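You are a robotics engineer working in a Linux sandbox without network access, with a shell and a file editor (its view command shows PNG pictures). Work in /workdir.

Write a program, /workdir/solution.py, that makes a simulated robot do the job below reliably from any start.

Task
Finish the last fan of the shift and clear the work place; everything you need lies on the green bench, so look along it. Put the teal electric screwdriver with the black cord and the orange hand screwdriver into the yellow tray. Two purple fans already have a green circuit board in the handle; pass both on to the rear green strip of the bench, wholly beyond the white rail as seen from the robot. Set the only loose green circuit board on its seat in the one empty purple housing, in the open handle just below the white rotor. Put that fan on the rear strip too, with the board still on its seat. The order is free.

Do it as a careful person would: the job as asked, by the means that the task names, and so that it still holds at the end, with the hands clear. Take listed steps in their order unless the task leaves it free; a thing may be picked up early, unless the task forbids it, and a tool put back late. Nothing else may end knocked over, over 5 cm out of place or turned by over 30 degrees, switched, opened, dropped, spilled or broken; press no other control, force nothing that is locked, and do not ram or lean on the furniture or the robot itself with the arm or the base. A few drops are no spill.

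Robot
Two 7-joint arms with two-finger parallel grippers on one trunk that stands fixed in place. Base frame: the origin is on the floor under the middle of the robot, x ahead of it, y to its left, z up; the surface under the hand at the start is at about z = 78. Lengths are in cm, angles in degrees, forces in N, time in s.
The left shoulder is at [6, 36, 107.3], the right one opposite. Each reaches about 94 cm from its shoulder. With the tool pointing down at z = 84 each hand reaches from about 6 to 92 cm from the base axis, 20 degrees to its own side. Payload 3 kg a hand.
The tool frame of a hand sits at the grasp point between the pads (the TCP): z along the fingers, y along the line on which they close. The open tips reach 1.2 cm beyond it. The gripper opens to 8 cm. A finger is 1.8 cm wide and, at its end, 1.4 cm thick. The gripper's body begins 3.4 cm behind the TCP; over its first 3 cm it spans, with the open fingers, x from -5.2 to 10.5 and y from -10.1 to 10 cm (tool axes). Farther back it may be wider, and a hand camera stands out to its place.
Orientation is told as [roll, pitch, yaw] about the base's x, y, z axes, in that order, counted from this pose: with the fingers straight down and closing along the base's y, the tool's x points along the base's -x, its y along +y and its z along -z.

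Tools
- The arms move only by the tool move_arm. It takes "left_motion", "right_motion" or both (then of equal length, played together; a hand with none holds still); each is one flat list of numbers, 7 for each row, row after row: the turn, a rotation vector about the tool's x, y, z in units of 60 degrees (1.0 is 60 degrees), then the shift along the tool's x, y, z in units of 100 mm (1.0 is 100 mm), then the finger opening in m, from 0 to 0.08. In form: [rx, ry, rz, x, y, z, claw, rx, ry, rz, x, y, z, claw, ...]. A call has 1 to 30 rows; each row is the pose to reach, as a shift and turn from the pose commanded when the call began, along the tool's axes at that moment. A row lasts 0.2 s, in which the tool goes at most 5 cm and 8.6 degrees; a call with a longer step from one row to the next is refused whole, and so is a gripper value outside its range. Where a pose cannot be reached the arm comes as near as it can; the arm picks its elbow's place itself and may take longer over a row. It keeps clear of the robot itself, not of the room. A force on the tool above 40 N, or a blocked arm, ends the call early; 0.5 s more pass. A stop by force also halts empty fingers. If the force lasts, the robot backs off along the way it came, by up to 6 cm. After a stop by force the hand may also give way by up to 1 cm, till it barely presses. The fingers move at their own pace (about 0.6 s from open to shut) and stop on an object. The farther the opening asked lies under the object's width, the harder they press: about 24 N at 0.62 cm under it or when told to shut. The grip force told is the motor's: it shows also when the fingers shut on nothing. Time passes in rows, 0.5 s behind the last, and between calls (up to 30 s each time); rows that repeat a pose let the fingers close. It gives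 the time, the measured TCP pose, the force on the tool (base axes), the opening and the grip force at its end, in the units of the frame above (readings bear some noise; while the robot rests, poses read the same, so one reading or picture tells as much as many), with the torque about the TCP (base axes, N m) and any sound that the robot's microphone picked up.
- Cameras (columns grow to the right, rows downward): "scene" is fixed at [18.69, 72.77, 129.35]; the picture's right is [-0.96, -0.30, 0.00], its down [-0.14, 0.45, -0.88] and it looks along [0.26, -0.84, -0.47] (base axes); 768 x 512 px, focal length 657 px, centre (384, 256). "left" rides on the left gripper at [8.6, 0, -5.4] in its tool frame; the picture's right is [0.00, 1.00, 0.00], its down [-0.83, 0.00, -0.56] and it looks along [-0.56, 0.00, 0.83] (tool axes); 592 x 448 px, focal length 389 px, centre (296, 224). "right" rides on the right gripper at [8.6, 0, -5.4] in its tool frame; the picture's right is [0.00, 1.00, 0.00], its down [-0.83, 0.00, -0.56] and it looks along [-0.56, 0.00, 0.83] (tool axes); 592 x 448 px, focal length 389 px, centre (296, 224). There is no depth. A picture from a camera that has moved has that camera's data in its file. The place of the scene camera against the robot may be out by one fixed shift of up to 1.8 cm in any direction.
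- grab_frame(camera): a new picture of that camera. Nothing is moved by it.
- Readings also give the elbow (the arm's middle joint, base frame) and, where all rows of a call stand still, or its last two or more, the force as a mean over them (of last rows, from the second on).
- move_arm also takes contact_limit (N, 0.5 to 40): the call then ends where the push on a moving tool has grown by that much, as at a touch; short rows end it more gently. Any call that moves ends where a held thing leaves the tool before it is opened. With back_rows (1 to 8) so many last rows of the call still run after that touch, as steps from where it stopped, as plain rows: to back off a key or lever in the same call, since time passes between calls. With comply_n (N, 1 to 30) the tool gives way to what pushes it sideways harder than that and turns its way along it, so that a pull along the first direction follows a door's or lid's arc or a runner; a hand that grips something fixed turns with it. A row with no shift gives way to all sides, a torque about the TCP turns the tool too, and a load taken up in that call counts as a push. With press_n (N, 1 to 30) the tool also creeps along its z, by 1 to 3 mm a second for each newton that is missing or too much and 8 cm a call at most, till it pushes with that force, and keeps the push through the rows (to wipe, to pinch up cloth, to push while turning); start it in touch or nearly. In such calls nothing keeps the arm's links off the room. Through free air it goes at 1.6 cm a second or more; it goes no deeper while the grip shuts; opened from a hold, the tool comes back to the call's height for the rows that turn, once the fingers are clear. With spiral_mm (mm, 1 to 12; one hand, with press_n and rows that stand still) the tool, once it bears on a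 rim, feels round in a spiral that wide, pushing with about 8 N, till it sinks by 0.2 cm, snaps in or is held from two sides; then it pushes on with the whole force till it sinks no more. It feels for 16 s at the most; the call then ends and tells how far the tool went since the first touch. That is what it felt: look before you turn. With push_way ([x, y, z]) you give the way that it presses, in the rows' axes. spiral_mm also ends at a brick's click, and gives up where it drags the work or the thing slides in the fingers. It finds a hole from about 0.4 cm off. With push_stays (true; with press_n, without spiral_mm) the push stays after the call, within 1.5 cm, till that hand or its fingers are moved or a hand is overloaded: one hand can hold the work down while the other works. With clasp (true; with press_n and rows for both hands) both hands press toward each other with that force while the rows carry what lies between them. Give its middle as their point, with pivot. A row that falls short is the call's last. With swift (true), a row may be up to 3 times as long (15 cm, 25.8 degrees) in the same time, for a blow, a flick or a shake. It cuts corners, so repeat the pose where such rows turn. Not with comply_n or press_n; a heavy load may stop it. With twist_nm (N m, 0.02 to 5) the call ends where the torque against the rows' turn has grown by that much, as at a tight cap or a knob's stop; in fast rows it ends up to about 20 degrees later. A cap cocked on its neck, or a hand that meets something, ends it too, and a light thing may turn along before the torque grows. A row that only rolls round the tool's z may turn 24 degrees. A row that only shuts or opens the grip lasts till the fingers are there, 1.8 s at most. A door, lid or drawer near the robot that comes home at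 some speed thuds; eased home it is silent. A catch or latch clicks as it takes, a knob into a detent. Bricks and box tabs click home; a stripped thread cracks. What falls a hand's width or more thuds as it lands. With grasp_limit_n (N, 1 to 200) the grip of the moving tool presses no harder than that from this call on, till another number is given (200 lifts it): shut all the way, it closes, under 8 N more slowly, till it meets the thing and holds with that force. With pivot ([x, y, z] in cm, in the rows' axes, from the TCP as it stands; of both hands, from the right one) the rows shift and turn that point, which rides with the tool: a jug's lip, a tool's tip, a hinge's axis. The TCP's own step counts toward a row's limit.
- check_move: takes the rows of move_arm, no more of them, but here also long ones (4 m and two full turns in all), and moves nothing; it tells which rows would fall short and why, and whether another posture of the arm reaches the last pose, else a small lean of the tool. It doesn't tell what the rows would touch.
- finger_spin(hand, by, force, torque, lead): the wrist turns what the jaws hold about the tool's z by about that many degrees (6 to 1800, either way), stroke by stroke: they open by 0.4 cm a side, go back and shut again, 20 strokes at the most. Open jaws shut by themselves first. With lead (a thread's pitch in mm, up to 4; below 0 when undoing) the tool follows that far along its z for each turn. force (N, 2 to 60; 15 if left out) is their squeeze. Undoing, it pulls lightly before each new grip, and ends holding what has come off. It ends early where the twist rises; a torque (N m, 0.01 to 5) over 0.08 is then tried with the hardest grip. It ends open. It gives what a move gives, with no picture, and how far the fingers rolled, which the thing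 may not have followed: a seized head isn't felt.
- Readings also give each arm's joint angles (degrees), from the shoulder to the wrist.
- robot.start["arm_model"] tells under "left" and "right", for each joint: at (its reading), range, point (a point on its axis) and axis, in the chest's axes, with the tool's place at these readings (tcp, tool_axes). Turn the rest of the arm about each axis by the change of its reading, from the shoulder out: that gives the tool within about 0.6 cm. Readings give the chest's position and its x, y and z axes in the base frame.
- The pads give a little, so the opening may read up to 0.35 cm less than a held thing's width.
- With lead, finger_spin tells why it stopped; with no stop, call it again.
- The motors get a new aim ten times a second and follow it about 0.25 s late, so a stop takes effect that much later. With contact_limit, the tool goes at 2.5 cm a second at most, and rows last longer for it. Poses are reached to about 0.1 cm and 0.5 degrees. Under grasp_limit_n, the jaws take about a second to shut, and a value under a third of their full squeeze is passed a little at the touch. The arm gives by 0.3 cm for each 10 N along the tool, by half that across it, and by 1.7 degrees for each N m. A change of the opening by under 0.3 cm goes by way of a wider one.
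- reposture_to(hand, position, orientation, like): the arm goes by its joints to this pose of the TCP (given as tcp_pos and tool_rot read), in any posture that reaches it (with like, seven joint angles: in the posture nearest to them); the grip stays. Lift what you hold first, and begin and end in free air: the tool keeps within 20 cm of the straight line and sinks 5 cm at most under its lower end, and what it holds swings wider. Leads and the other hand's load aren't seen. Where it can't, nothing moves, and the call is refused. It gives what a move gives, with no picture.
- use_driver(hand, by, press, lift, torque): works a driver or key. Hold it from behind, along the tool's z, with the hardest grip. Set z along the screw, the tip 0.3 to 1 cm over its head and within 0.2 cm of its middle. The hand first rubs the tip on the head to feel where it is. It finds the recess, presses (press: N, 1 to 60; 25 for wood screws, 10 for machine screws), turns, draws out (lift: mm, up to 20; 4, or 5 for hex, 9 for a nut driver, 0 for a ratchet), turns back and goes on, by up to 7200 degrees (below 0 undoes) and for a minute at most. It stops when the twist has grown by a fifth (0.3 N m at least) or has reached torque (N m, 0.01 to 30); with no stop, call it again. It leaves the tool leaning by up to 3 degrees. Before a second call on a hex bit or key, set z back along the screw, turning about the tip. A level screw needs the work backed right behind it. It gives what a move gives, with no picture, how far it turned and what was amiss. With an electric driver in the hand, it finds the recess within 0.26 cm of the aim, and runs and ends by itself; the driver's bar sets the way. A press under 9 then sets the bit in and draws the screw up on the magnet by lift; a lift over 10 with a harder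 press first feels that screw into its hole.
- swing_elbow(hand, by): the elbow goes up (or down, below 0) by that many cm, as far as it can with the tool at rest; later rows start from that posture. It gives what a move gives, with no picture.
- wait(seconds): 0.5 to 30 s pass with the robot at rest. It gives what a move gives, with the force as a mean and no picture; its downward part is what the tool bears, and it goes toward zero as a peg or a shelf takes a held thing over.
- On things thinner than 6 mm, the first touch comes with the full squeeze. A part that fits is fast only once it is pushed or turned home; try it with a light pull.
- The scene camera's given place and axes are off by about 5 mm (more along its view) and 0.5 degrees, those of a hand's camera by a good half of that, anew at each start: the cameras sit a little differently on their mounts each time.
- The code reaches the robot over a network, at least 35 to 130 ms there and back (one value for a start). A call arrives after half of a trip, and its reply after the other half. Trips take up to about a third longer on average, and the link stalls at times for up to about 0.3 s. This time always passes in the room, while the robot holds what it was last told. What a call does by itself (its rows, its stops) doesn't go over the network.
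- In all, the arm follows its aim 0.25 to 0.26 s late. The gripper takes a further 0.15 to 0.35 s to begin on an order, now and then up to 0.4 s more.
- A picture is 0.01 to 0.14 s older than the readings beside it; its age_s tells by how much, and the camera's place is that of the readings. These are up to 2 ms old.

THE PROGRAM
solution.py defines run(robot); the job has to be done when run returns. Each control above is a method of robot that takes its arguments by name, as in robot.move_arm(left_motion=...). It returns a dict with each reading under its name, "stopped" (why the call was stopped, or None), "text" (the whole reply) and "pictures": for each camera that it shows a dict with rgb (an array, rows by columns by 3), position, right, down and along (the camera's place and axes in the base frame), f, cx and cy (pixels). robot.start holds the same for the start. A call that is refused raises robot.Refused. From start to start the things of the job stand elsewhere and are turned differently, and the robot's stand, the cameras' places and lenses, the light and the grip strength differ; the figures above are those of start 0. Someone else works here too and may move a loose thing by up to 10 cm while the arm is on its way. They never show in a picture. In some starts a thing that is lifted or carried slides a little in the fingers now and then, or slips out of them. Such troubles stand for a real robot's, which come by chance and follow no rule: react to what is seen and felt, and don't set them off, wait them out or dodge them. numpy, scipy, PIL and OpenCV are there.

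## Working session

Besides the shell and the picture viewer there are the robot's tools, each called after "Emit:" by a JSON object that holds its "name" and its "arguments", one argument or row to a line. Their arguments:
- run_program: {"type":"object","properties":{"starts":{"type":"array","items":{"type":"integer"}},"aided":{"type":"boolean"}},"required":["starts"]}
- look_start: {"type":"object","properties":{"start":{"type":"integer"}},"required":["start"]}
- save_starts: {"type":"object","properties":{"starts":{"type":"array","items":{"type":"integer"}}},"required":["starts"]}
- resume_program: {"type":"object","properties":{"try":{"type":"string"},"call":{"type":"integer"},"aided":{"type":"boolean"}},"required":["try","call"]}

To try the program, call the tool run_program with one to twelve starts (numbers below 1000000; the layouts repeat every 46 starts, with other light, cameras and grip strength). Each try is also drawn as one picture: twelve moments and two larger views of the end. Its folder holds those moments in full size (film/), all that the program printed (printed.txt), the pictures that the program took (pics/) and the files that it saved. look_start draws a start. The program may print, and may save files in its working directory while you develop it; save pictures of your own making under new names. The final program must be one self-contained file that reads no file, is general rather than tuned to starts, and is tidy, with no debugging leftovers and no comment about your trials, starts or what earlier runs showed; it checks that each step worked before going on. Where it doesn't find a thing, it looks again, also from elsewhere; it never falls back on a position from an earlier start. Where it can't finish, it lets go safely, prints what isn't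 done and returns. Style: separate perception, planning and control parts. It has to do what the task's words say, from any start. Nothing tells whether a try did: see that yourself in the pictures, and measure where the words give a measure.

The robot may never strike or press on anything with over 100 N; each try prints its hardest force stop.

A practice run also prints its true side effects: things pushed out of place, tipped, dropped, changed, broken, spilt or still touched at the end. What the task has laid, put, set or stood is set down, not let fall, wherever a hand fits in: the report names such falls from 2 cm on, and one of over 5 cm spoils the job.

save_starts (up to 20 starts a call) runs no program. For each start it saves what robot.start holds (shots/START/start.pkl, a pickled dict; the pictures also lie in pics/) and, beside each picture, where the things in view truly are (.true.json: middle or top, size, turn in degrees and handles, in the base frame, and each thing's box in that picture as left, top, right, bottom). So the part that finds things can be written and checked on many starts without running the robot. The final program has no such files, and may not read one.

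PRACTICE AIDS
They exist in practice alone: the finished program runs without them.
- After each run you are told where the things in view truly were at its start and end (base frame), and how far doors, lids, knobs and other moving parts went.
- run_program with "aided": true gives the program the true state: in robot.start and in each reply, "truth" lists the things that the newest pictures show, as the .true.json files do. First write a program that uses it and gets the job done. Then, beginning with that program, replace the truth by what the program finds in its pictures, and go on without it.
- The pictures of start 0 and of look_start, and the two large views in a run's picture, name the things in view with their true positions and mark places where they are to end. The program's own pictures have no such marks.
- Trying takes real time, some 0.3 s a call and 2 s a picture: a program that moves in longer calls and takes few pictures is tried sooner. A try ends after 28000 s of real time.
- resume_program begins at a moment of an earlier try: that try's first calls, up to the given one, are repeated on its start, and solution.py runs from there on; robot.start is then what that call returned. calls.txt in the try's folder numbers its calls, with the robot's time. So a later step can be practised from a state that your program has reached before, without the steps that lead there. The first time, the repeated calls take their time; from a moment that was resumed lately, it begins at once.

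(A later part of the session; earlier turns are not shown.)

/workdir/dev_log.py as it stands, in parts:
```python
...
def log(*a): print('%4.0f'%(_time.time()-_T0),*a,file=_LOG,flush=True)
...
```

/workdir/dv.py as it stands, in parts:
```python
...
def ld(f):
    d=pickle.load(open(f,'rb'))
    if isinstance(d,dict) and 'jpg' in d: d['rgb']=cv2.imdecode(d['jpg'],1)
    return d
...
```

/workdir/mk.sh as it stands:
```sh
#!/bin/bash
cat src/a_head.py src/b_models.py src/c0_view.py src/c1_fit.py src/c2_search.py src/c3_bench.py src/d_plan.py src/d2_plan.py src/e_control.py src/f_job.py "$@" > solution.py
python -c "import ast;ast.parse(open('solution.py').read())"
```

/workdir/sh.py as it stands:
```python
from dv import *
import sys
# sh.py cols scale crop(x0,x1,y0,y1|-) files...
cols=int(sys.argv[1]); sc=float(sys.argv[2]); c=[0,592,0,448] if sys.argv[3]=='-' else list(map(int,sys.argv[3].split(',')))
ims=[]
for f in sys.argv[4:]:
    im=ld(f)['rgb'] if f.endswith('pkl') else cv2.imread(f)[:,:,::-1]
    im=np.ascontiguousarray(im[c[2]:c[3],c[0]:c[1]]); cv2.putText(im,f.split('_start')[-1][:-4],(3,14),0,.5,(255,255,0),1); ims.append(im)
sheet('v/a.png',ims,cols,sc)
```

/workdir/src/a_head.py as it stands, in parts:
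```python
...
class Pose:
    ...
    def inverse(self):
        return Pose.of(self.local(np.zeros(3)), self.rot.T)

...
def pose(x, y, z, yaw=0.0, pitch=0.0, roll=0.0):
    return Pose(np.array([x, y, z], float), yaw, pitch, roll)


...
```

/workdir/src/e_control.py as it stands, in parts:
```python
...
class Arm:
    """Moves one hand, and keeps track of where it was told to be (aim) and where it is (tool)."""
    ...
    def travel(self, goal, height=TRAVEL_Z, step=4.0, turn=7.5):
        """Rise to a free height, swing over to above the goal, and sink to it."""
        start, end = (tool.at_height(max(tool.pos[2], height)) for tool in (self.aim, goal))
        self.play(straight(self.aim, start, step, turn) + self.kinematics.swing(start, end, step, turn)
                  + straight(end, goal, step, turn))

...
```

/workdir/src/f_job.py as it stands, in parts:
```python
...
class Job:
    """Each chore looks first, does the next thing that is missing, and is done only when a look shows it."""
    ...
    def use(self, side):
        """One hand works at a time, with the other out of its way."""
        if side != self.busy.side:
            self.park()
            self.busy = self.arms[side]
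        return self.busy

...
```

```bash
cd /workdir; cut -c1-170 runs/023_start0/log.txt | grep -v '^  ' ; head -c 6500 runs/023_start0/log.txt | cut -c1-170 | grep '^ ' 
```

```text
 114    still v12 0.90 (-0.09 -0.03 0.00|0.6 -0.0 0.0)
 132    carry n 11 z 83.2..87.4 w 4.2
 158    release at (76.73 28.14 81.02|-180.0 0.0 0.1) w 4.2 F [ 0.3 -0.2  0. ]
 174    confirm v13 True fan(81.37 28.05 78.00|-89.6 -0.0 0.0) moved 0.1 0.96
 174 > pursue  second finished fan onto the rear strip 
 178    confirm v14 True fan(63.05 18.68 78.80|-92.8 -0.0 0.0) moved 0.0 0.97
 179 > bring  fan(63.05 18.68 78.80|-92.8 -0.0 0.0) left g(0.00 -4.60 3.00|-90.0 -0.0 0.0) -> (81.43 15.99 78.00|-90.0 -0.0 0.0)
 186    still v15 0.74 (-0.10 -0.01 0.00|-0.0 -0.0 0.0)
 200    carry n 11 z 83.2..83.2 w 4.2
 219    release at (76.88 16.09 80.97|179.9 0.1 0.1) w 4.2 F [0.4 0.  0.7]
 233    confirm v16 True fan(81.55 16.07 78.00|-89.5 -0.0 0.0) moved 0.1 0.98
 233 > pursue  board onto its seat 
 241    confirm v17 True fan(36.37 -0.07 78.00|56.3 -0.0 0.0) moved 0.1 0.98
 242    board_on_fan v17 fan(36.37 -0.07 78.00|56.3 -0.0 0.0) => None
 257    confirm v18 True circuit board(56.42 -17.79 78.44|-155.0 12.0 0.0) moved 0.1 0.99
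 301    mount_from_fan [v19 v20 v21 ..4] (36.37 -0.07 78.00|56.3 -0.0 0.0) => fit0.94(36.43 -0.05 78.00|56.3 0.0 0.0)
 308    confirm v23 True circuit board(56.36 -17.76 78.44|-155.1 12.0 0.0) moved 0.1 0.99
 323    fit_tilted_board [v23 v24 v25] (56.36 -17.76 78.44|-155.1 12.0 0.0) => fit0.94(56.38 -17.77 78.45|-155.1 13.1 0.6)
 323 > seat_board  left None
 329    still v26 0.93 (0.00 -0.03 0.00|-0.3 -0.0 0.1)
 355    carry n 39 z 82.2..85.5 w 0.94
 396    board_in_hand v27 (-1.23 -0.60 1.47|180.0 6.0 -0.0) => (-1.13 -0.60 1.50|-179.6 6.1 -0.1)
 396    fan_under_hand v27 (36.43 -0.05 78.00|56.3 0.0 0.0) => (36.45 -0.03 78.06|56.6 0.0 0.0)
 461    board_in_hand v28 (-1.13 -0.60 1.50|-179.6 6.1 -0.1) => (-1.16 -0.61 1.49|-179.8 5.6 -0.5)
 462    fan_under_hand v28 (36.45 -0.03 78.06|56.6 0.0 0.0) => (36.52 0.31 78.07|59.0 0.0 0.0)
 491    release at (37.46 -1.40 82.89|-120.8 5.6 -0.2) w 0.88 F [ 1.1 -0.2  2. ]
 506    confirm v29 True fan(36.29 0.70 78.00|61.3 -0.0 0.0) moved 0.5 0.90
 506    board_on_fan v29 fan(36.29 0.70 78.00|61.3 -0.0 0.0) => (37.37 0.13 81.62|59.8 -0.1 0.4)
 520    fit_tilted_board [v29 v30 v31] (37.37 0.13 81.62|59.8 -0.1 0.4) => fit0.91(37.39 0.14 81.58|59.9 -1.7 0.1)
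 520    seated False (-0.14 -0.47 0.43|-1.4 -1.7 0.1)
 520 > seat_board  left True
 524    still v32 0.90 (-0.02 0.04 0.00|-0.1 -0.0 -0.0)
 563    board_in_hand v33 (-1.23 -0.60 1.47|180.0 6.0 -0.0) => (-1.08 -0.69 1.44|-179.9 2.8 -5.1)
 563    fan_under_hand v33 (36.30 0.71 77.98|61.3 -0.0 0.0) => (36.34 0.61 78.04|59.8 -0.0 0.0)
 582    release at (37.30 -1.01 82.85|-120.2 3.0 -5.2) w 0.89 F [-0.5  0.3 -0.5]
 599    confirm v34 True fan(36.30 0.69 78.00|60.0 -0.0 0.0) moved 0.1 0.98
 599    board_on_fan v34 fan(36.30 0.69 78.00|60.0 -0.0 0.0) => (37.06 0.38 81.29|60.4 2.0 0.7)
 615    fit_tilted_board [v34 v35 v36] (37.06 0.38 81.29|60.4 2.0 0.7) => fit0.87(37.05 0.37 81.18|60.5 0.9 0.6)
 615    seated True (-0.06 -0.05 0.03|0.5 0.9 0.6)
 615 > pursue  last fan onto the rear strip 
 621    confirm v37 True fan(36.30 0.69 78.00|60.0 -0.0 0.0) moved 0.0 0.98
 637 > bring  fan(36.30 0.69 78.00|60.0 -0.0 0.0) right g(0.00 -4.60 3.00|-90.0 -0.0 0.0) -> (80.86 -24.01 78.00|60.0 -0.0 0.0)
 675    still v38 0.95 (0.03 -0.00 0.00|-0.3 -0.0 0.0)
 698    carry n 28 z 83.2..85.8 w 4.19
 746    release at (84.86 -26.37 81.05|-30.3 0.0 0.0) w 4.19 F [0.1 0.1 1.1]
 761    confirm v39 True fan(80.86 -24.03 78.00|59.1 -0.0 0.0) moved 0.0 0.97
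 761 > pursue  hand screwdriver into the tray 
 767    confirm v40 True yellow tray(50.67 -39.71 78.00|89.0 -0.0 0.0) moved 1.0 0.63
 774    confirm v41 True hand screwdriver(47.00 21.24 78.00|-77.0 -0.0 0.0) moved 0.4 0.59
 775 > bring  hand screwdriver(47.00 21.24 78.00|-77.0 -0.0 0.0) right g(-4.30 0.00 1.90|180.0 -0.0 0.0) -> (51.20 -35.37 78.30|-1.0 -0.0 0.0)
 782    still v42 0.40 (-0.10 0.00 0.00|-0.3 -0.0 0.0)
 798    carry n 33 z 82.1..84.5 w 3.2
 817    release at (46.83 -35.33 80.20|178.7 0.0 -0.1) w 3.2 F [ 0.1 -0.5 -1. ]
 833    confirm v43 True yellow tray(50.70 -39.50 78.00|89.0 -0.0 0.0) moved 0.2 0.63
 836    confirm v44 True hand screwdriver(51.12 -35.13 78.00|3.3 -0.0 0.0) moved 0.4 0.41
 836 > pursue  electric screwdriver into the tray 
 839    confirm v45 True yellow tray(50.67 -39.72 78.00|-91.1 -0.0 0.0) moved 0.2 0.65
 847    confirm v46 True electric screwdriver(29.70 -26.10 78.00|96.4 -0.0 0.0) moved 0.4 0.82
 847 > bring  electric screwdriver(29.70 -26.10 78.00|96.4 -0.0 0.0) left g(-0.75 0.00 1.90|180.0 -0.0 0.0) -> (30.00 12.00 78.00|96.4 -0.0 0.0)
 861    still v47 0.57 (0.08 -0.00 0.00|1.3 -0.0 0.0)
 874    carry n 22 z 82.1..82.1 w 5.06
 898    release at (30.19 11.22 80.00|-83.7 0.0 0.0) w 5.06 F [ 0.3 -0.1 -4.4]
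 910    confirm v48 True yellow tray(50.74 -39.66 78.00|89.6 -0.0 0.0) moved 0.1 0.70
 916    confirm v49 True electric screwdriver(29.93 12.14 78.00|95.0 -0.0 0.0) moved 0.2 0.88
 916 > bring  electric screwdriver(29.93 12.14 78.00|95.0 -0.0 0.0) right g(-0.75 0.00 1.90|0.0 -0.0 0.0) -> (53.42 -43.06 78.30|179.6 -0.0 0.0)
 932    still v50 0.53 (0.10 0.09 0.00|-0.6 -0.0 0.0)
 952    carry n 33 z 83.5..84.7 w 5.03
 999    release at (54.47 -43.06 82.10|179.9 0.0 0.1) w 5.02 F [-0.5 -0.2 -3.7]
1025    confirm v51 True yellow tray(51.00 -41.03 78.00|89.6 -0.0 0.0) moved 1.4 0.60
1029    confirm v52 False electric screwdriver(53.42 -43.06 78.30|179.6 -0.0 0.0) moved 0.0 0.09
1075    confirm v60 False electric screwdriver(53.42 -43.06 78.30|179.6 -0.0 0.0) moved 34.8 0.00
1082    confirm v61 False electric screwdriver(53.42 -43.06 78.30|179.6 -0.0 0.0) moved 111.7 0.00
1097    confirm v62 False electric screwdriver(53.42 -43.06 78.30|179.6 -0.0 0.0) moved 44.7 0.00
1155    confirm v71 True electric screwdriver(22.35 -34.68 78.00|88.4 -0.0 0.0) moved 0.4 0.26
1155 > bring  electric screwdriver(22.35 -34.68 78.00|88.4 -0.0 0.0) left g(-0.75 0.00 1.90|180.0 -0.0 0.0) -> (30.00 8.00 78.00|88.4 -0.0 0.0)
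1163  ! bring Trouble the left arm fell short
1163 > recover  the left arm fell short
1163    release at (22.55 -35.25 90.17|-88.6 0.3 -0.9) w 6.96 F [0.7 0.3 0.8]
1174    confirm v72 True yellow tray(50.99 -41.27 78.00|90.3 -0.0 0.0) moved 0.2 0.69
1178 > recover  the left arm fell short
1178    release at (27.22 -36.32 99.44|169.1 30.9 -0.8) w 7.92 F [0.4 0.  0.7]
1189    confirm v73 True yellow tray(50.99 -41.32 78.00|-89.9 -0.0 0.0) moved 0.1 0.64
1195 > recover  the left arm fell short
1195    release at (26.38 -35.23 98.54|154.5 21.0 -2.8) w 7.92 F [ 0.  -0.3  0. ]
1205    confirm v74 True yellow tray(50.97 -41.30 78.00|-89.9 -0.0 0.0) moved 0.0 0.69
1208 > recover  the left arm fell short
1208    release at (26.54 -35.62 98.68|154.2 20.7 -2.7) w 7.92 F [ 0.5 -0.7  0.6]
1218    confirm v75 True yellow tray(50.98 -41.24 78.00|89.8 -0.0 0.0) moved 0.1 0.72
1221 > recover  the left arm fell short
1221    release at (26.46 -35.25 98.66|154.3 20.7 -3.0) w 7.92 F [-0.6 -0.5  0.6]
1225 > pursue  first finished fan onto the rear strip 
1243    confirm v76 True fan(81.40 28.05 78.00|-89.7 -0.0 0.0) moved 0.0 0.97
1243 > pursue  second finished fan onto the rear strip 
1248    confirm v77 True fan(81.59 16.05 78.00|-89.6 -0.0 0.0) moved 0.0 0.97
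1248 > pursue  board onto its seat 
1261    confirm v78 True fan(80.84 -24.04 78.00|59.1 -0.0 0.0) moved 0.0 0.97
1262    board_on_fan v78 fan(80.84 -24.04 78.00|59.1 -0.0 0.0) => (81.55 -24.35 81.25|59.9 1.2 -0.0)
1278    fit_tilted_board [v78 v79 v80] (81.55 -24.35 81.25|59.9 1.2 -0.0) => fit0.82(81.61 -24.36 81.24|60.1 1.2 0.3)
1278    seated True (-0.06 -0.05 0.09|1.0 1.2 0.3)
1278 > pursue  last fan onto the rear strip 
1282    confirm v81 True fan(80.92 -24.03 78.00|59.1 -0.0 0.0) moved 0.1 0.98
1282 > pursue  hand screwdriver into the tray 
1287    confirm v82 True yellow tray(51.00 -41.11 78.00|88.9 -0.0 0.0) moved 0.1 0.51
1289    confirm v83 True hand screwdriver(51.30 -36.63 78.00|6.0 -0.0 0.0) moved 1.5 0.42
1289 > pursue  electric screwdriver into the tray 
1292    confirm v84 True yellow tray(51.00 -41.07 78.00|89.1 -0.0 0.0) moved 0.0 0.54
1297    confirm v85 True electric screwdriver(22.17 -33.43 78.00|87.9 -0.0 0.0) moved 1.3 0.28
1322 > bring  electric screwdriver(22.17 -33.43 78.00|87.9 -0.0 0.0) left g(-0.75 0.00 1.90|0.0 -0.0 0.0) -> (34.00 8.00 78.00|117.9 -0.0 0.0)
1367  ! bring Trouble the left arm fell short
1367 > recover  the left arm fell short
1367    release at (26.44 -32.46 91.10|96.8 0.1 -0.2) w 7.0 F [0.3 0.  0.7]
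1371  ! recover Trouble the left arm fell short
1371  ! pursue Trouble the left arm fell short
1371 Traceback (most recent call last):
<run_path>.Trouble: the left arm fell short

During handling of the above exception, another exception occurred:

Traceback (most recent call last):
<run_path>.Trouble: the left arm fell short

   0 > pursue  survey 
  49    confirm v7 True fan(36.36 -0.00 78.00|55.8 -0.0 0.0) moved 0.1 0.97
  50    emptiness v7 (36.36 -0.00 78.00|55.8 -0.0 0.0) => 0.56
  56    confirm v8 True fan(63.06 18.71 78.80|-93.4 -0.0 0.0) moved 0.9 0.97
  56    emptiness v8 (63.06 18.71 78.80|-93.4 -0.0 0.0) => -0.28
  61    confirm v9 True fan(63.10 27.93 78.80|-96.4 -0.0 0.0) moved 0.9 0.96
  61    emptiness v9 (63.10 27.93 78.80|-96.4 -0.0 0.0) => -0.35
  71    confirm v10 True circuit board(56.37 -17.75 78.44|-155.6 12.0 0.0) moved 0.1 0.99
  71 > pursue  first finished fan onto the rear strip 
  79    confirm v11 True fan(63.10 27.95 78.80|-96.4 -0.0 0.0) moved 0.0 0.97
  87 > bring  fan(63.10 27.95 78.80|-96.4 -0.0 0.0) left g(0.00 -4.60 3.00|-90.0 -0.0 0.0) -> (81.44 27.99 78.00|-90.0 -0.0 0.0)
 114    still v12 0.90 (-0.09 -0.03 0.00|0.6 -0.0 0.0)
 132    carry n 11 z 83.2..87.4 w 4.2
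 158    release at (76.73 28.14 81.02|-180.0 0.0 0.1) w 4.2 F [ 0.3 -0.2  0. ]
 174    confirm v13 True fan(81.37 28.05 78.00|-89.6 -0.0 0.0) moved 0.1 0.96
 174 > pursue  second finished fan onto the rear strip 
 178    confirm v14 True fan(63.05 18.68 78.80|-92.8 -0.0 0.0) moved 0.0 0.97
 179 > bring  fan(63.05 18.68 78.80|-92.8 -0.0 0.0) left g(0.00 -4.60 3.00|-90.0 -0.0 0.0) -> (81.43 15.99 78.00|-90.0 -0.0 0.0)
 186    still v15 0.74 (-0.10 -0.01 0.00|-0.0 -0.0 0.0)
 200    carry n 11 z 83.2..83.2 w 4.2
 219    release at (76.88 16.09 80.97|179.9 0.1 0.1) w 4.2 F [0.4 0.  0.7]
 233    confirm v16 True fan(81.55 16.07 78.00|-89.5 -0.0 0.0) moved 0.1 0.98
 233 > pursue  board onto its seat 
 241    confirm v17 True fan(36.37 -0.07 78.00|56.3 -0.0 0.0) moved 0.1 0.98
 242    board_on_fan v17 fan(36.37 -0.07 78.00|56.3 -0.0 0.0) => None
 257    confirm v18 True circuit board(56.42 -17.79 78.44|-155.0 12.0 0.0) moved 0.1 0.99
 301    mount_from_fan [v19 v20 v21 ..4] (36.37 -0.07 78.00|56.3 -0.0 0.0) => fit0.94(36.43 -0.05 78.00|56.3 0.0 0.0)
 308    confirm v23 True circuit board(56.36 -17.76 78.44|-155.1 12.0 0.0) moved 0.1 0.99
 323    fit_tilted_board [v23 v24 v25] (56.36 -17.76 78.44|-155.1 12.0 0.0) => fit0.94(56.38 -17.77 78.45|-155.1 13.1 0.6)
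 323 > seat_board  left None
 329    still v26 0.93 (0.00 -0.03 0.00|-0.3 -0.0 0.1)
 355    carry n 39 z 82.2..85.5 w 0.94
 396    board_in_hand v27 (-1.23 -0.60 1.47|180.0 6.0 -0.0) => (-1.13 -0.60 1.50|-179.6 6.1 -0.1)
 396    fan_under_hand v27 (36.43 -0.05 78.00|56.3 0.0 0.0) => (36.45 -0.03 78.06|56.6 0.0 0.0)
 461    board_in_hand v28 (-1.13 -0.60 1.50|-179.6 6.1 -0.1) => (-1.16 -0.61 1.49|-179.8 5.6 -0.5)
 462    fan_under_hand v28 (36.45 -0.03 78.06|56.6 0.0 0.0) => (36.52 0.31 78.07|59.0 0.0 0.0)
 491    release at (37.46 -1.40 82.89|-120.8 5.6 -0.2) w 0.88 F [ 1.1 -0.2  2. ]
 506    confirm v29 True fan(36.29 0.70 78.00|61.3 -0.0 0.0) moved 0.5 0.90
 506    board_on_fan v29 fan(36.29 0.70 78.00|61.3 -0.0 0.0) => (37.37 0.13 81.62|59.8 -0.1 0.4)
 520    fit_tilted_board [v29 v30 v31] (37.37 0.13 81.62|59.8 -0.1 0.4) => fit0.91(37.39 0.14 81.58|59.9 -1.7 0.1)
 520    seated False (-0.14 -0.47 0.43|-1.4 -1.7 0.1)
 520 > seat_board  left True
 524    still v32 0.90 (-0.02 0.04 0.00|-0.1 -0.0 -0.0)
 563    board_in_hand v33 (-1.23 -0.60 1.47|180.0 6.0 -0.0) => (-1.08 -0.69 1.44|-179.9 2.8 -5.1)
 563    fan_under_hand v33 (36.30 0.71 77.98|61.3 -0.0 0.0) => (36.34 0.61 78.04|59.8 -0.0 0.0)
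 582    release at (37.30 -1.01 82.85|-120.2 3.0 -5.2) w 0.89 F [-0.5  0.3 -0.5]
 599    confirm v34 True fan(36.30 0.69 78.00|60.0 -0.0 0.0) moved 0.1 0.98
 599    board_on_fan v34 fan(36.30 0.69 78.00|60.0 -0.0 0.0) => (37.06 0.38 81.29|60.4 2.0 0.7)
 615    fit_tilted_board [v34 v35 v36] (37.06 0.38 81.29|60.4 2.0 0.7) => fit0.87(37.05 0.37 81.18|60.5 0.9 0.6)
 615    seated True (-0.06 -0.05 0.03|0.5 0.9 0.6)
 615 > pursue  last fan onto the rear strip 
 621    confirm v37 True fan(36.30 0.69 78.00|60.0 -0.0 0.0) moved 0.0 0.98
 637 > bring  fan(36.30 0.69 78.00|60.0 -0.0 0.0) right g(0.00 -4.60 3.00|-90.0 -0.0 0.0) -> (80.86 -24.01 78.00|60.0 -0.0 0.0)
 675    still v38 0.95 (0.03 -0.00 0.00|-0.3 -0.0 0.0)
 698    carry n 28 z 83.2..85.8 w 4.19
 746    release at (84.86 -26.37 81.05|-30.3 0.0 0.0) w 4.19 F [0.1 0.1 1.1]
 761    confirm v39 True fan(80.86 -24.03 78.00|59.1 -0.0 0.0) moved 0.0 0.97
 761 > pursue  hand screwdriver into the tray 
 767    confirm v40 True yellow tray(50.67 -39.71 78.00|89.0 -0.0 0.0) moved 1.0 0.63
 774    confirm v41 True hand screwdriver(47.00 21.24 78.00|-77.0 -0.0 0.0) moved 0.4 0.59
 775 > bring  hand screwdriver(47.00 21.24 78.00|-77.0 -0.0 0.0) right g(-4.30 0.00 1.90|180.0 -0.0 0.0) -> (51.20 -35.37 78.30|-1.0 -0.0 0.0)
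 782    still v42 0.40 (-0.10 0.00 0.00|-0.3 -0.0 0.0)
 798    carry n 33 z 82.1..84.5 w 3.2
 817    release at (46.83 -35.33 80.20|178.7 0.0 -0.1) w 3.2 F [ 0.1 -0.5 -1. ]
 833    confirm v43 True yellow tray(50.70 -39.50 78.00|89.0 -0.0 0.0) moved 0.2 0.63
 836    confirm v44 True hand screwdriver(51.12 -35.13 78.00|3.3 -0.0 0.0) moved 0.4 0.41
 836 > pursue  electric screwdriver into the tray 
 839    confirm v45 True yellow tray(50.67 -39.72 78.00|-91.1 -0.0 0.0) moved 0.2 0.65
 847    confirm v46 True electric screwdriver(29.70 -26.10 78.00|96.4 -0.0 0.0) moved 0.4 0.82
 847 > bring  electric screwdriver(29.70 -26.10 78.00|96.4 -0.0 0.0) left g(-0.75 0.00 1.90|180.0 -0.0 0.0) -> (30.00 12.00 78.00|96.4 -0.0 0.0)
 861    still v47 0.57 (0.08 -0.00 0.00|1.3 -0.0 0.0)
 874    carry n 22 z 82.1..82.1 w 5.06
 898    release at (30.19 11.22 80.00|-83.7 0.0 0.0) w 5.06 F [ 0.3 -0.1 -4.4]
 910    confirm v48 True yellow tray(50.74 -39.66 78.00|89.6 -0.0 0.0) moved 0.1 0.70
 916    confirm v49 True electric screwdriver(29.93 12.14 78.00|95.0 -0.0 0.0) moved 0.2 0.88
 916 > bring  electric screwdriver(29.93 12.14 78.00|95.0 -0.0 0.0) right g(-0.75 0.00 1.90|0.0 -0.0 0.0) -> (53.42 -43.06 78.30|179.6 -0.0 0.0)
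 932    still v50 0.53 (0.10 0.09 0.00|-0.6 -0.0 0.0)
 952    carry n 33 z 83.5..84.7 w 5.03
 999    release at (54.47 -43.06 82.10|179.9 0.0 0.1) w 5.02 F [-0.5 -0.2 -3.7]
```

View /workdir/runs/023_start0/film.png

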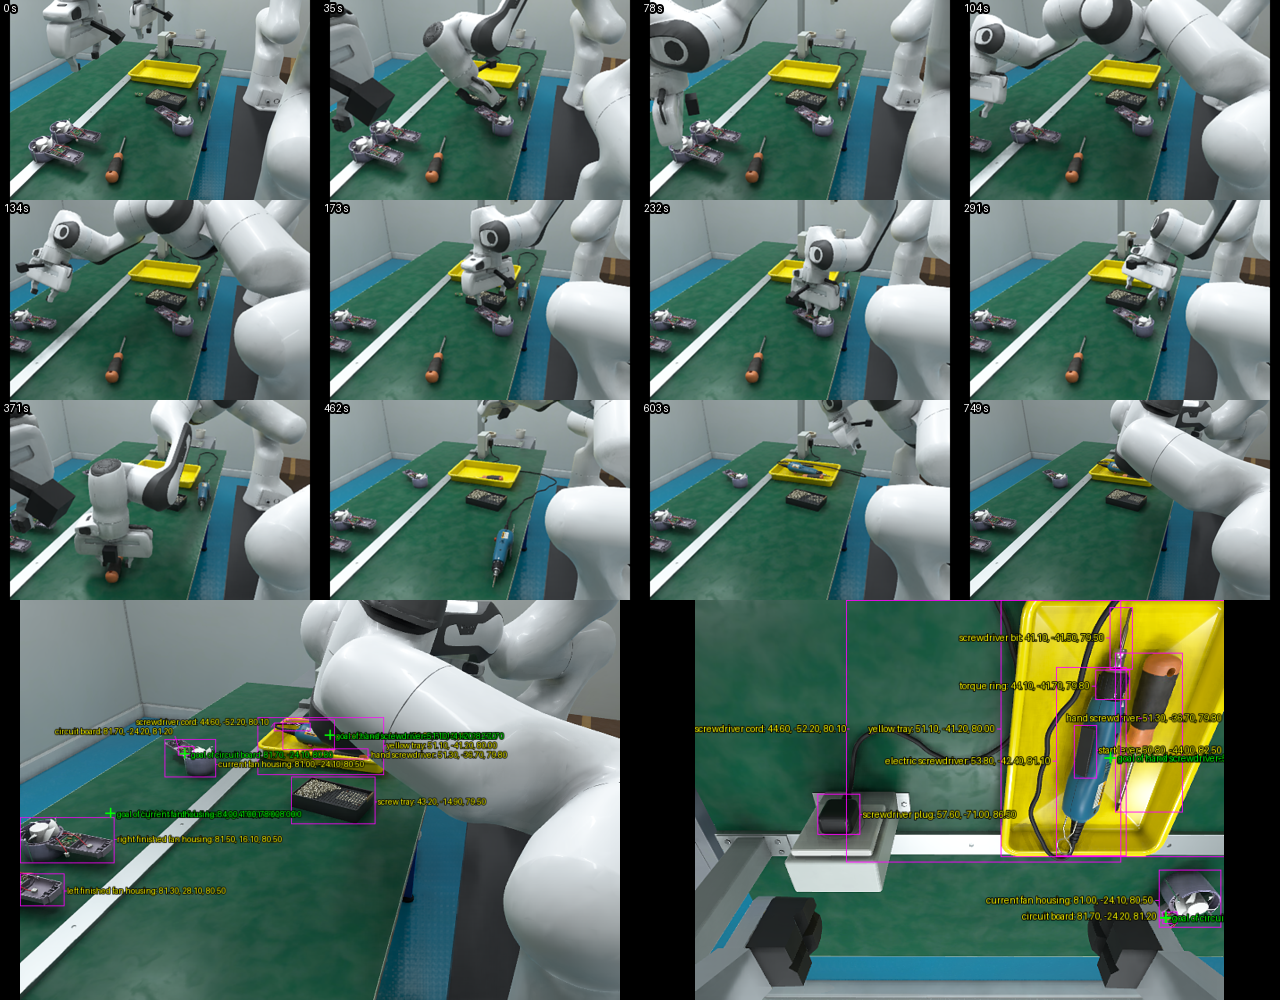

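```bash
cd /workdir; python sh.py 3 0.7 - runs/023_start0/v{49,50,51,52}.pkl runs/023_start3/v{5,6}.pkl; grep -v 'confirm.*True.*moved 0\.\|empti\|still\|_tilted' runs/023_start3/log.txt | cut -c1-150 | sed -n '6,48p'
```

```text
 128    carry n 12 z 83.2..87.4 w 4.19
 158    release at (77.03 34.06 81.01|180.0 0.0 0.0) w 4.19 F [-0.3  0.2  1.3]
 171 > pursue  second finished fan onto the rear strip 
 176 > bring  fan(63.04 18.73 78.80|-92.9 -0.0 0.0) left g(0.00 -4.60 3.00|-90.0 -0.0 0.0) -> (81.62 18.02 78.00|-89.9 -0.0 0.0)
 200    carry n 11 z 83.2..83.2 w 4.2
 218    release at (77.04 17.99 81.00|179.9 0.0 0.0) w 4.2 F [ 0.  -0.1  0.7]
 230 > pursue  board onto its seat 
 238    board_on_fan v17 fan(34.87 1.41 78.00|-91.0 -0.0 0.0) => None
 248 > bring  fan(34.87 1.41 78.00|-91.0 -0.0 0.0) right g(0.00 -4.60 3.00|90.0 -0.0 0.0) -> (34.00 0.00 78.00|-91.0 -0.0 0.0)
 291    carry n 2 z 83.2..83.2 w 4.19
 304    release at (29.34 0.05 81.08|-0.9 -0.1 -0.2) w 4.18 F [ 0.4 -0.2 -0.4]
 319    board_on_fan v20 fan(33.96 -0.03 78.00|-91.0 -0.0 0.0) => None
 364    mount_from_fan [v22 v23 v24 ..4] (33.96 -0.03 78.00|-91.0 -0.0 0.0) => fit0.96(33.92 -0.04 78.00|-91.0 0.0 0.0)
 396 > seat_board  right None
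 436    carry n 26 z 82.2..85.5 w 0.91
 444  ! seat_board Slipped stopped in row 13 (right hand): the held thing left the tool; the commanded pose is now the measured one
 444 > recover  stopped in row 13 (right hand): the held thing left the tool; the commanded pose is now the measured one
 444    release at (45.39 1.21 85.30|32.3 -14.2 -3.3) w 0.0 F [-0.4 -0.2 -0.3]
 456    board_on_fan v30 fan(33.94 -0.05 78.00|-91.0 -0.0 0.0) => None
 464    confirm v31 True circuit board(48.16 0.46 78.44|-167.4 12.0 0.0) moved 3.0 0.99
 465 > bring  fan(33.94 -0.05 78.00|-91.0 -0.0 0.0) right g(0.00 -4.60 3.00|-90.0 -0.0 0.0) -> (58.00 8.00 78.00|-91.0 -0.0 0.0)
 498    carry n 15 z 83.2..83.4 w 4.2
 521    release at (53.36 8.16 81.31|179.0 0.7 0.1) w 4.2 F [ 0.2 -0.4  0. ]
 533    board_on_fan v33 fan(57.74 8.03 78.00|-90.2 -0.0 0.0) => None
 556 > seat_board  right None
 585    carry n 21 z 82.0..85.5 w 0.88
 599    board_in_hand v39 (-1.23 -0.60 1.47|180.0 6.0 -0.0) => (-1.28 -0.60 1.55|178.6 5.1 0.3)
 599    fan_under_hand v39 (57.74 8.03 78.00|-90.2 -0.0 0.0) => None
 599  ! seat_board Trouble the held board or the fan under it is not where it should be
 599 > recover  the held board or the fan under it is not where it should be
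 599    carry n 21 z 81.9..86.4 w 0.88
 613    release at (48.97 1.35 80.05|12.5 -2.6 -3.5) w 0.88 F [ 1.  -0.3 -0.2]
 625    board_on_fan v40 fan(57.74 8.04 78.00|-90.3 -0.0 0.0) => None
 648 > seat_board  right None
 676    carry n 21 z 82.0..85.5 w 0.89
 690    board_in_hand v46 (-1.23 -0.60 1.47|180.0 6.0 -0.0) => (-1.24 -0.59 1.48|179.4 6.4 0.7)
 690    fan_under_hand v46 (57.74 8.04 78.00|-90.3 -0.0 0.0) => None
 690  ! seat_board Trouble the held board or the fan under it is not where it should be
 690 > recover  the held board or the fan under it is not where it should be
 690    carry n 21 z 82.0..86.4 w 0.89
 706    release at (48.73 1.11 80.14|12.4 -6.0 -0.1) w 0.89 F [ 0.5 -0.1 -0.1]
 717    board_on_fan v47 fan(57.75 8.11 78.00|-91.4 -0.0 0.0) => None
 739 > seat_board  right None
```

View /workdir/v/a.png

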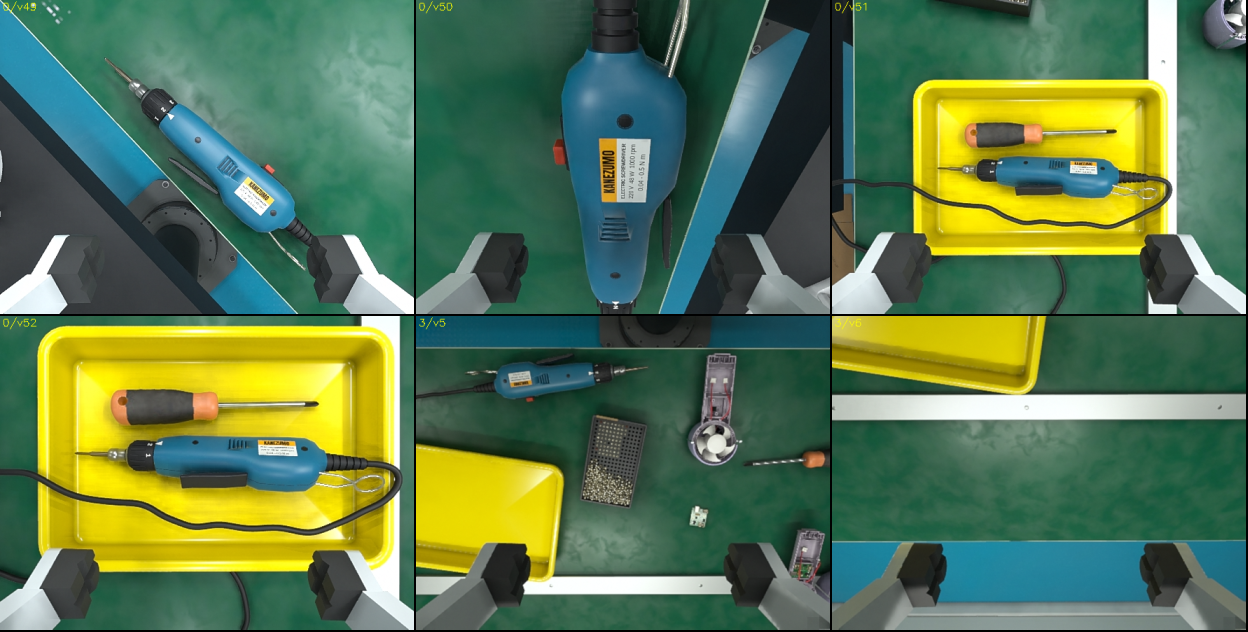

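```bash
cd /workdir; python sh.py 3 0.7 - runs/023_start3/v{32,33,39,40,46,47}.pkl; grep 'confirm.*fan(5\|!\|pursue' runs/023_start3/log.txt | cut -c1-110 | tail -22
```

```text
  70 > pursue  first finished fan onto the rear strip 
 171 > pursue  second finished fan onto the rear strip 
 230 > pursue  board onto its seat 
 444  ! seat_board Slipped stopped in row 13 (right hand): the held thing left the tool; the commanded pose is
 532    confirm v33 True fan(57.74 8.03 78.00|-90.2 -0.0 0.0) moved 0.3 0.54
 599  ! seat_board Trouble the held board or the fan under it is not where it should be
 624    confirm v40 True fan(57.74 8.04 78.00|-90.3 -0.0 0.0) moved 0.0 0.54
 690  ! seat_board Trouble the held board or the fan under it is not where it should be
 716    confirm v47 True fan(57.75 8.11 78.00|-91.4 -0.0 0.0) moved 0.1 0.59
 745  ! seat_board Trouble the circuit board is no longer where it was
 756    confirm v53 True fan(57.74 8.06 78.00|-90.2 -0.0 0.0) moved 0.0 0.56
 822  ! seat_board Trouble the held board or the fan under it is not where it should be
 836 > pursue  last fan onto the rear strip 
 836 > pursue  hand screwdriver into the tray 
 889 > pursue  electric screwdriver into the tray 
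1058 > pursue  first finished fan onto the rear strip 
1068 > pursue  second finished fan onto the rear strip 
1086  ! recover Trouble the left arm fell short
1086  ! pursue Trouble the left arm fell short
  File "solution.py", line 1469, in pursue
    if all([self.pursue(name, chore) for name, chore in chores.items()]):
  File "solution.py", line 1477, in pursue
```

View /workdir/v/a.png

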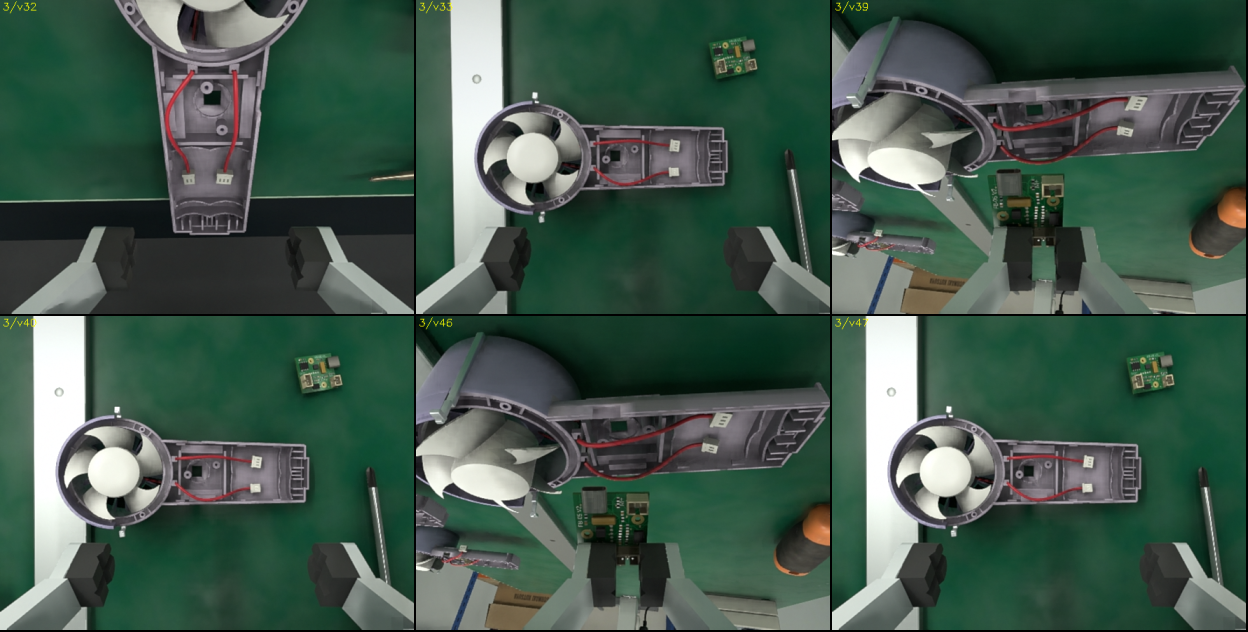

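View /workdir/runs/023_start3/film.png

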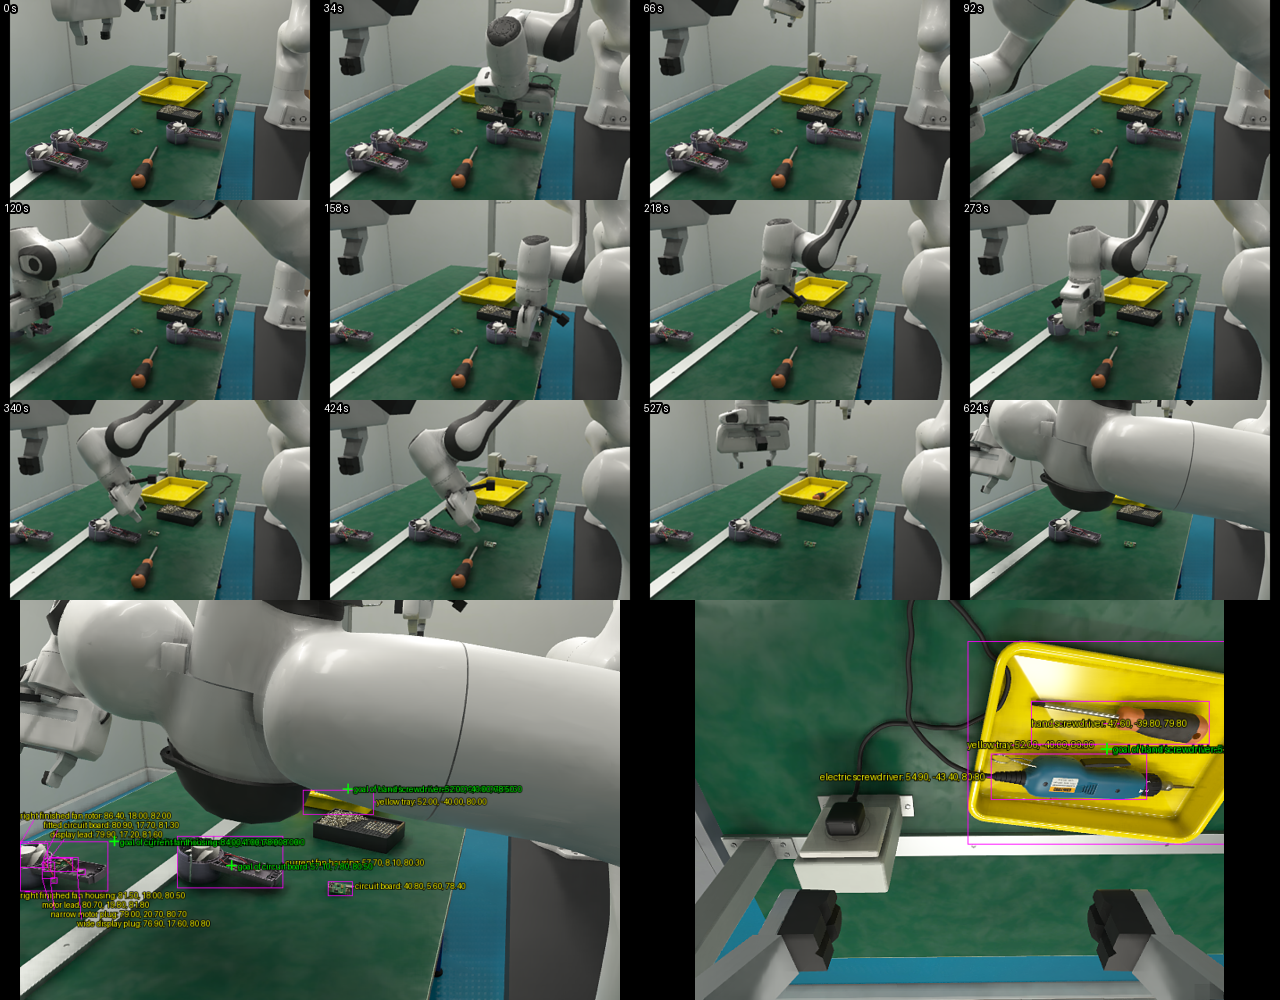

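```bash
cd /workdir; tail -45 runs/023_start3/calls.txt | cut -c1-150 | awk 'NR%3==0'; sed -n '/^ 889 > pursue/,/Traceback/p' runs/023_start3/log.txt | cut -c1-150 | grep -v 'yellow\|still'; python - <<'E'
from dv import *
st=ld('shots/3/start.pkl'); print(st['arm_model']['left']['range'], list(st.keys()))
for n in range(66,90):
    try: d=ld(f'runs/023_start3/v{n}.pkl'); print(n,d['side'],np.round(d['tool']))
    except: pass
E
```

```text
295 546.4 s move_arm
298 554.7 s move_arm
301 560.5 s move_arm
304 567.3 s move_arm
307 574.5 s move_arm
310 577.4 s move_arm
313 580.2 s move_arm
316 584.9 s move_arm
319 593.5 s move_arm
322 600.9 s move_arm
325 602.8 s grab_frame
328 610.2 s grab_frame
331 615.5 s move_arm
334 619.9 s move_arm
337 623.6 s move_arm
 889 > pursue  electric screwdriver into the tray 
 895    confirm v68 True electric screwdriver(29.73 -26.01 78.00|96.9 -0.0 0.0) moved 0.6 0.75
 895 > bring  electric screwdriver(29.73 -26.01 78.00|96.9 -0.0 0.0) left g(-0.75 0.00 1.90|180.0 -0.0 0.0) -> (30.00 -4.00 78.00|96.9 -0.0 0.0)
 922    carry n 13 z 82.1..82.1 w 5.03
 944    release at (30.16 -4.72 79.99|-82.9 0.0 -0.3) w 5.03 F [ 0.2  0.2 -4.9]
 966    confirm v71 True electric screwdriver(30.06 -4.00 78.00|97.3 -0.0 0.0) moved 0.1 0.64
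 966 > bring  electric screwdriver(30.06 -4.00 78.00|97.3 -0.0 0.0) right g(-0.75 0.00 1.90|0.0 -0.0 0.0) -> (54.88 -43.10 78.30|82.0 -0.0 0.0)
1001    carry n 26 z 83.5..84.5 w 4.99
1041    release at (54.84 -43.98 81.27|82.0 0.5 0.9) w 5.0 F [-0.4  0.5 -1.3]
1058    confirm v74 True electric screwdriver(54.93 -43.73 78.00|83.7 -0.0 0.0) moved 0.7 0.50
1058 > pursue  first finished fan onto the rear strip 
1068    confirm v75 True fan(81.61 34.05 78.00|-90.1 -0.0 0.0) moved 0.1 0.94
1068 > pursue  second finished fan onto the rear strip 
1071 > recover  the left arm fell short
1071    release at (79.89 20.48 90.09|-102.0 33.8 0.1) w 8.0 F [-0.4 -0.7  0.6]
1077 > recover  the left arm fell short
1077    release at (79.85 20.39 92.42|-102.0 33.9 0.1) w 8.0 F [-0.3  1.   0.5]
1083 > recover  the left arm fell short
1083    release at (79.73 20.71 95.43|-102.0 33.8 0.1) w 8.0 F [-0.4  0.2 -0.2]
1086  ! recover Trouble the left arm fell short
1086  ! pursue Trouble the left arm fell short
1086 Traceback (most recent call last):
[[-164.0, 164.0], [-99.0, 99.0], [-164.0, 164.0], [6.0, 174.0], [-164.0, 164.0], [-33.0, 179.0], [-209.0, 119.0]] ['stopped', 'text', 'clock', 'left_tcp_pos', 'left_tool_rot', 'left_wrist_force', 'left_ft_torque', 'left_gripper_width', 'left_grip_force', 'left_joint angles', 'left_elbow', 'right_tcp_pos', 'right_tool_rot', 'right_wrist_force', 'right_ft_torque', 'right_gripper_width', 'right_grip_force', 'right_joint angles', 'right_elbow', 'chest position', 'chest axes', 'pictures', 'arm_model']
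66 right [ 52. -40.  95.  -8.  35.   0.]
67 right [ 56. -41. 107.  -9.  35.  -0.]
68 right [ 34. -23.  97.   6.  35.   0.]
69 left [ 30. -27.  85. -83.   0.  -0.]
70 left [ 49. -38. 107. 141.  34.   0.]
71 left [  26.   -1.   97. -173.   34.   -0.]
72 right [30. -5. 85. 97.  0.  1.]
73 right [ 56. -41. 107.  -8.  34.   0.]
74 right [ 59. -41.  97.  -8.  34.   1.]
75 left [ 80.  30.  90. -91.  34.  -0.]
```

```bash
cd /workdir; cat > dev_x.py <<'E'
def run(robot):
    job=Job(robot); job.use('right'); arm=job.use('left'); R=job.arms['right']
    rd=Arm.read
    def read(a,r):
        a.q=np.array(r[a.side+'_joint angles']); a.el=r[a.side+'_elbow']; return rd(a,r)
    Arm.read=read
    for p in [(30,-27,85,-83),(30,-4,85,-83),(49,-38,107,141,34),(26,-1,97,-173,34),(42,58,112),(80,30,90,-91,34),(80,14,90,-91,34),(42,58,112),(62,25,112),(77,16,85,180),(80,30,90,-91,34),(40,0,85,-120,24,8),(40,44,116,0,20)]:
        try: arm.travel(pose(*p))
        except Trouble as e: log(e)
        log(p,arm.q.round(),arm.kinematics.inverse(pose(*p)).round(),np.round(arm.el))
E
./mk.sh dev_log.py dev_x.py
```

```text
(no output)
```

Emit:
{"name": "run_program", "arguments": {
  "starts": [3]
}}

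```text
start 3: the program crashed; ended at 39 s after 12 calls; force stops 0; side effects: none; picture: runs/024_start3/film.png
truly, at the start (base frame, cm): electric screwdriver middle [29.8, -25.9, 79.9], turned 7.0 degrees; yellow tray middle [51.9, -39.9, 80.0], turned 171.0 degrees; hand screwdriver middle [42.9, 17.9, 79.5], turned -84.0 degrees; right finished fan housing middle [63.0, 18.7, 81.3], turned -93.0 degrees; rear bench strip top [84.0, 1.0, 78.0], turned -90.0 degrees; left finished fan housing middle [63.0, 28.0, 81.3], turned -96.0 degrees; circuit board middle [53.5, 0.7, 78.4], turned 171.0 degrees; current fan board seat top [34.1, 1.1, 80.8], turned -91.0 degrees; current fan housing middle [34.8, 1.4, 80.5], turned -91.0 degrees; display lead middle [62.0, 26.3, 82.6]; narrow motor plug middle [58.4, 28.6, 81.6], turned 4.0 degrees; motor lead middle [61.4, 28.7, 82.4]; motor lead middle [62.2, 20.5, 82.6]; wide display plug middle [58.3, 18.7, 81.6], turned 57.0 degrees; wide display plug middle [60.3, 25.7, 81.5], turned -96.0 degrees; display lead middle [61.3, 18.0, 82.4]
truly, at the end (base frame, cm): electric screwdriver middle [29.8, -25.9, 79.9], turned 7.0 degrees; yellow tray middle [51.9, -39.9, 80.0], turned 171.0 degrees; hand screwdriver middle [42.9, 17.9, 79.5], turned -84.0 degrees; right finished fan housing middle [63.0, 18.7, 81.3], turned -93.0 degrees; rear bench strip top [84.0, 1.0, 78.0], turned -90.0 degrees; left finished fan housing middle [63.0, 28.0, 81.3], turned -96.0 degrees; circuit board middle [53.5, 0.7, 78.4], turned 171.0 degrees; current fan board seat top [34.1, 1.1, 80.8], turned -91.0 degrees; current fan housing middle [34.8, 1.4, 80.5], turned -91.0 degrees; right finished fan rotor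 middle [67.8, 18.5, 82.8], turned to -0.0 degrees (shut 0.0, open 360.0); left finished fan rotor middle [67.8, 27.5, 82.8], turned to -0.0 degrees (shut 0.0, open 360.0); fitted circuit board middle [62.3, 18.5, 82.1], turned -93.0 degrees; motor lead middle [62.2, 20.5, 82.6]; display lead middle [61.3, 18.0, 82.4]; narrow motor plug middle [60.6, 21.5, 81.5], turned -93.0 degrees; display lead middle [62.0, 26.3, 82.6]
truly, parts that move: torque ring turns from 0 (shut) to 180 (open) degrees: 45 at the start, 45 to 45 on the way, 45 at the end; start lever turns from 0 (shut) to 8 (open) degrees: -0 at the start, -0 to -0 on the way, -0 at the end; current fan rotor turns from 0 (shut) to 360 (open) degrees: 0 at the start, 0 to 0 on the way, 0 at the end; screwdriver bit turns from 0 (shut) to 360 (open) degrees: -0 at the start, -0 to -0 on the way, -0 at the end; right finished fan rotor turns from 0 (shut) to 360 (open) degrees: -0 at the start, -0 to -0 on the way, -0 at the end; left finished fan rotor turns from 0 (shut) to 360 (open) degrees: -0 at the start, -0 to -0 on the way, -0 at the end
Traceback (most recent call last):
  File "solution.py", line 1582, in run
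    log(p,arm.q.round(),arm.kinematics.inverse(pose(*p)).round(),np.round(arm.el))
                        ^^^^^^^^^^^^^^^^^^^^^^^^^^^^^^^^^^^^^^
AttributeError: 'NoneType' object has no attribute 'round'
```

```bash
cd /workdir; cat runs/024_start3/log.txt | tr -s ' '
```

```text
 12 (30, -27, 85, -83) [ 53. 39. 19. 98. -17. 46. -4.] [ 69. 38. 0. 98. -0. 45. -14.] [ 19. 14. 127.]
 16 (30, -4, 85, -83) [ 37. 11. 21. 144. -10. 26. -17.] [ 59. 11. 0. 144. -0. 25. -24.] [ 15. 25. 137.]
 23 (49, -38, 107, 141, 34) [ 44. 49. 29. 60. -46. 48. -137.] [ 61. 45. 0. 62. -19. 42. -147.] [ 24. 13. 123.]
 27 (26, -1, 97, -173, 34) [ 42. -16. 29. 154. -42. 40. -70.] [ 71. -14. 0. 153. -50. 45. -64.] [ 2. 34. 140.]
 36 (42, 58, 112) [ -8. -26. -21. 136. -9. 69. -24.] [-31. -24. 0. 136. 0. 68. -31.] [ -1. 38. 139.]
 41 (80, 30, 90, -91, 34) [ 16. 51. -6. 68. -31. 71. -66.] [ 12. 51. 0. 68. -35. 72. -64.] [ 35. 29. 121.]
```

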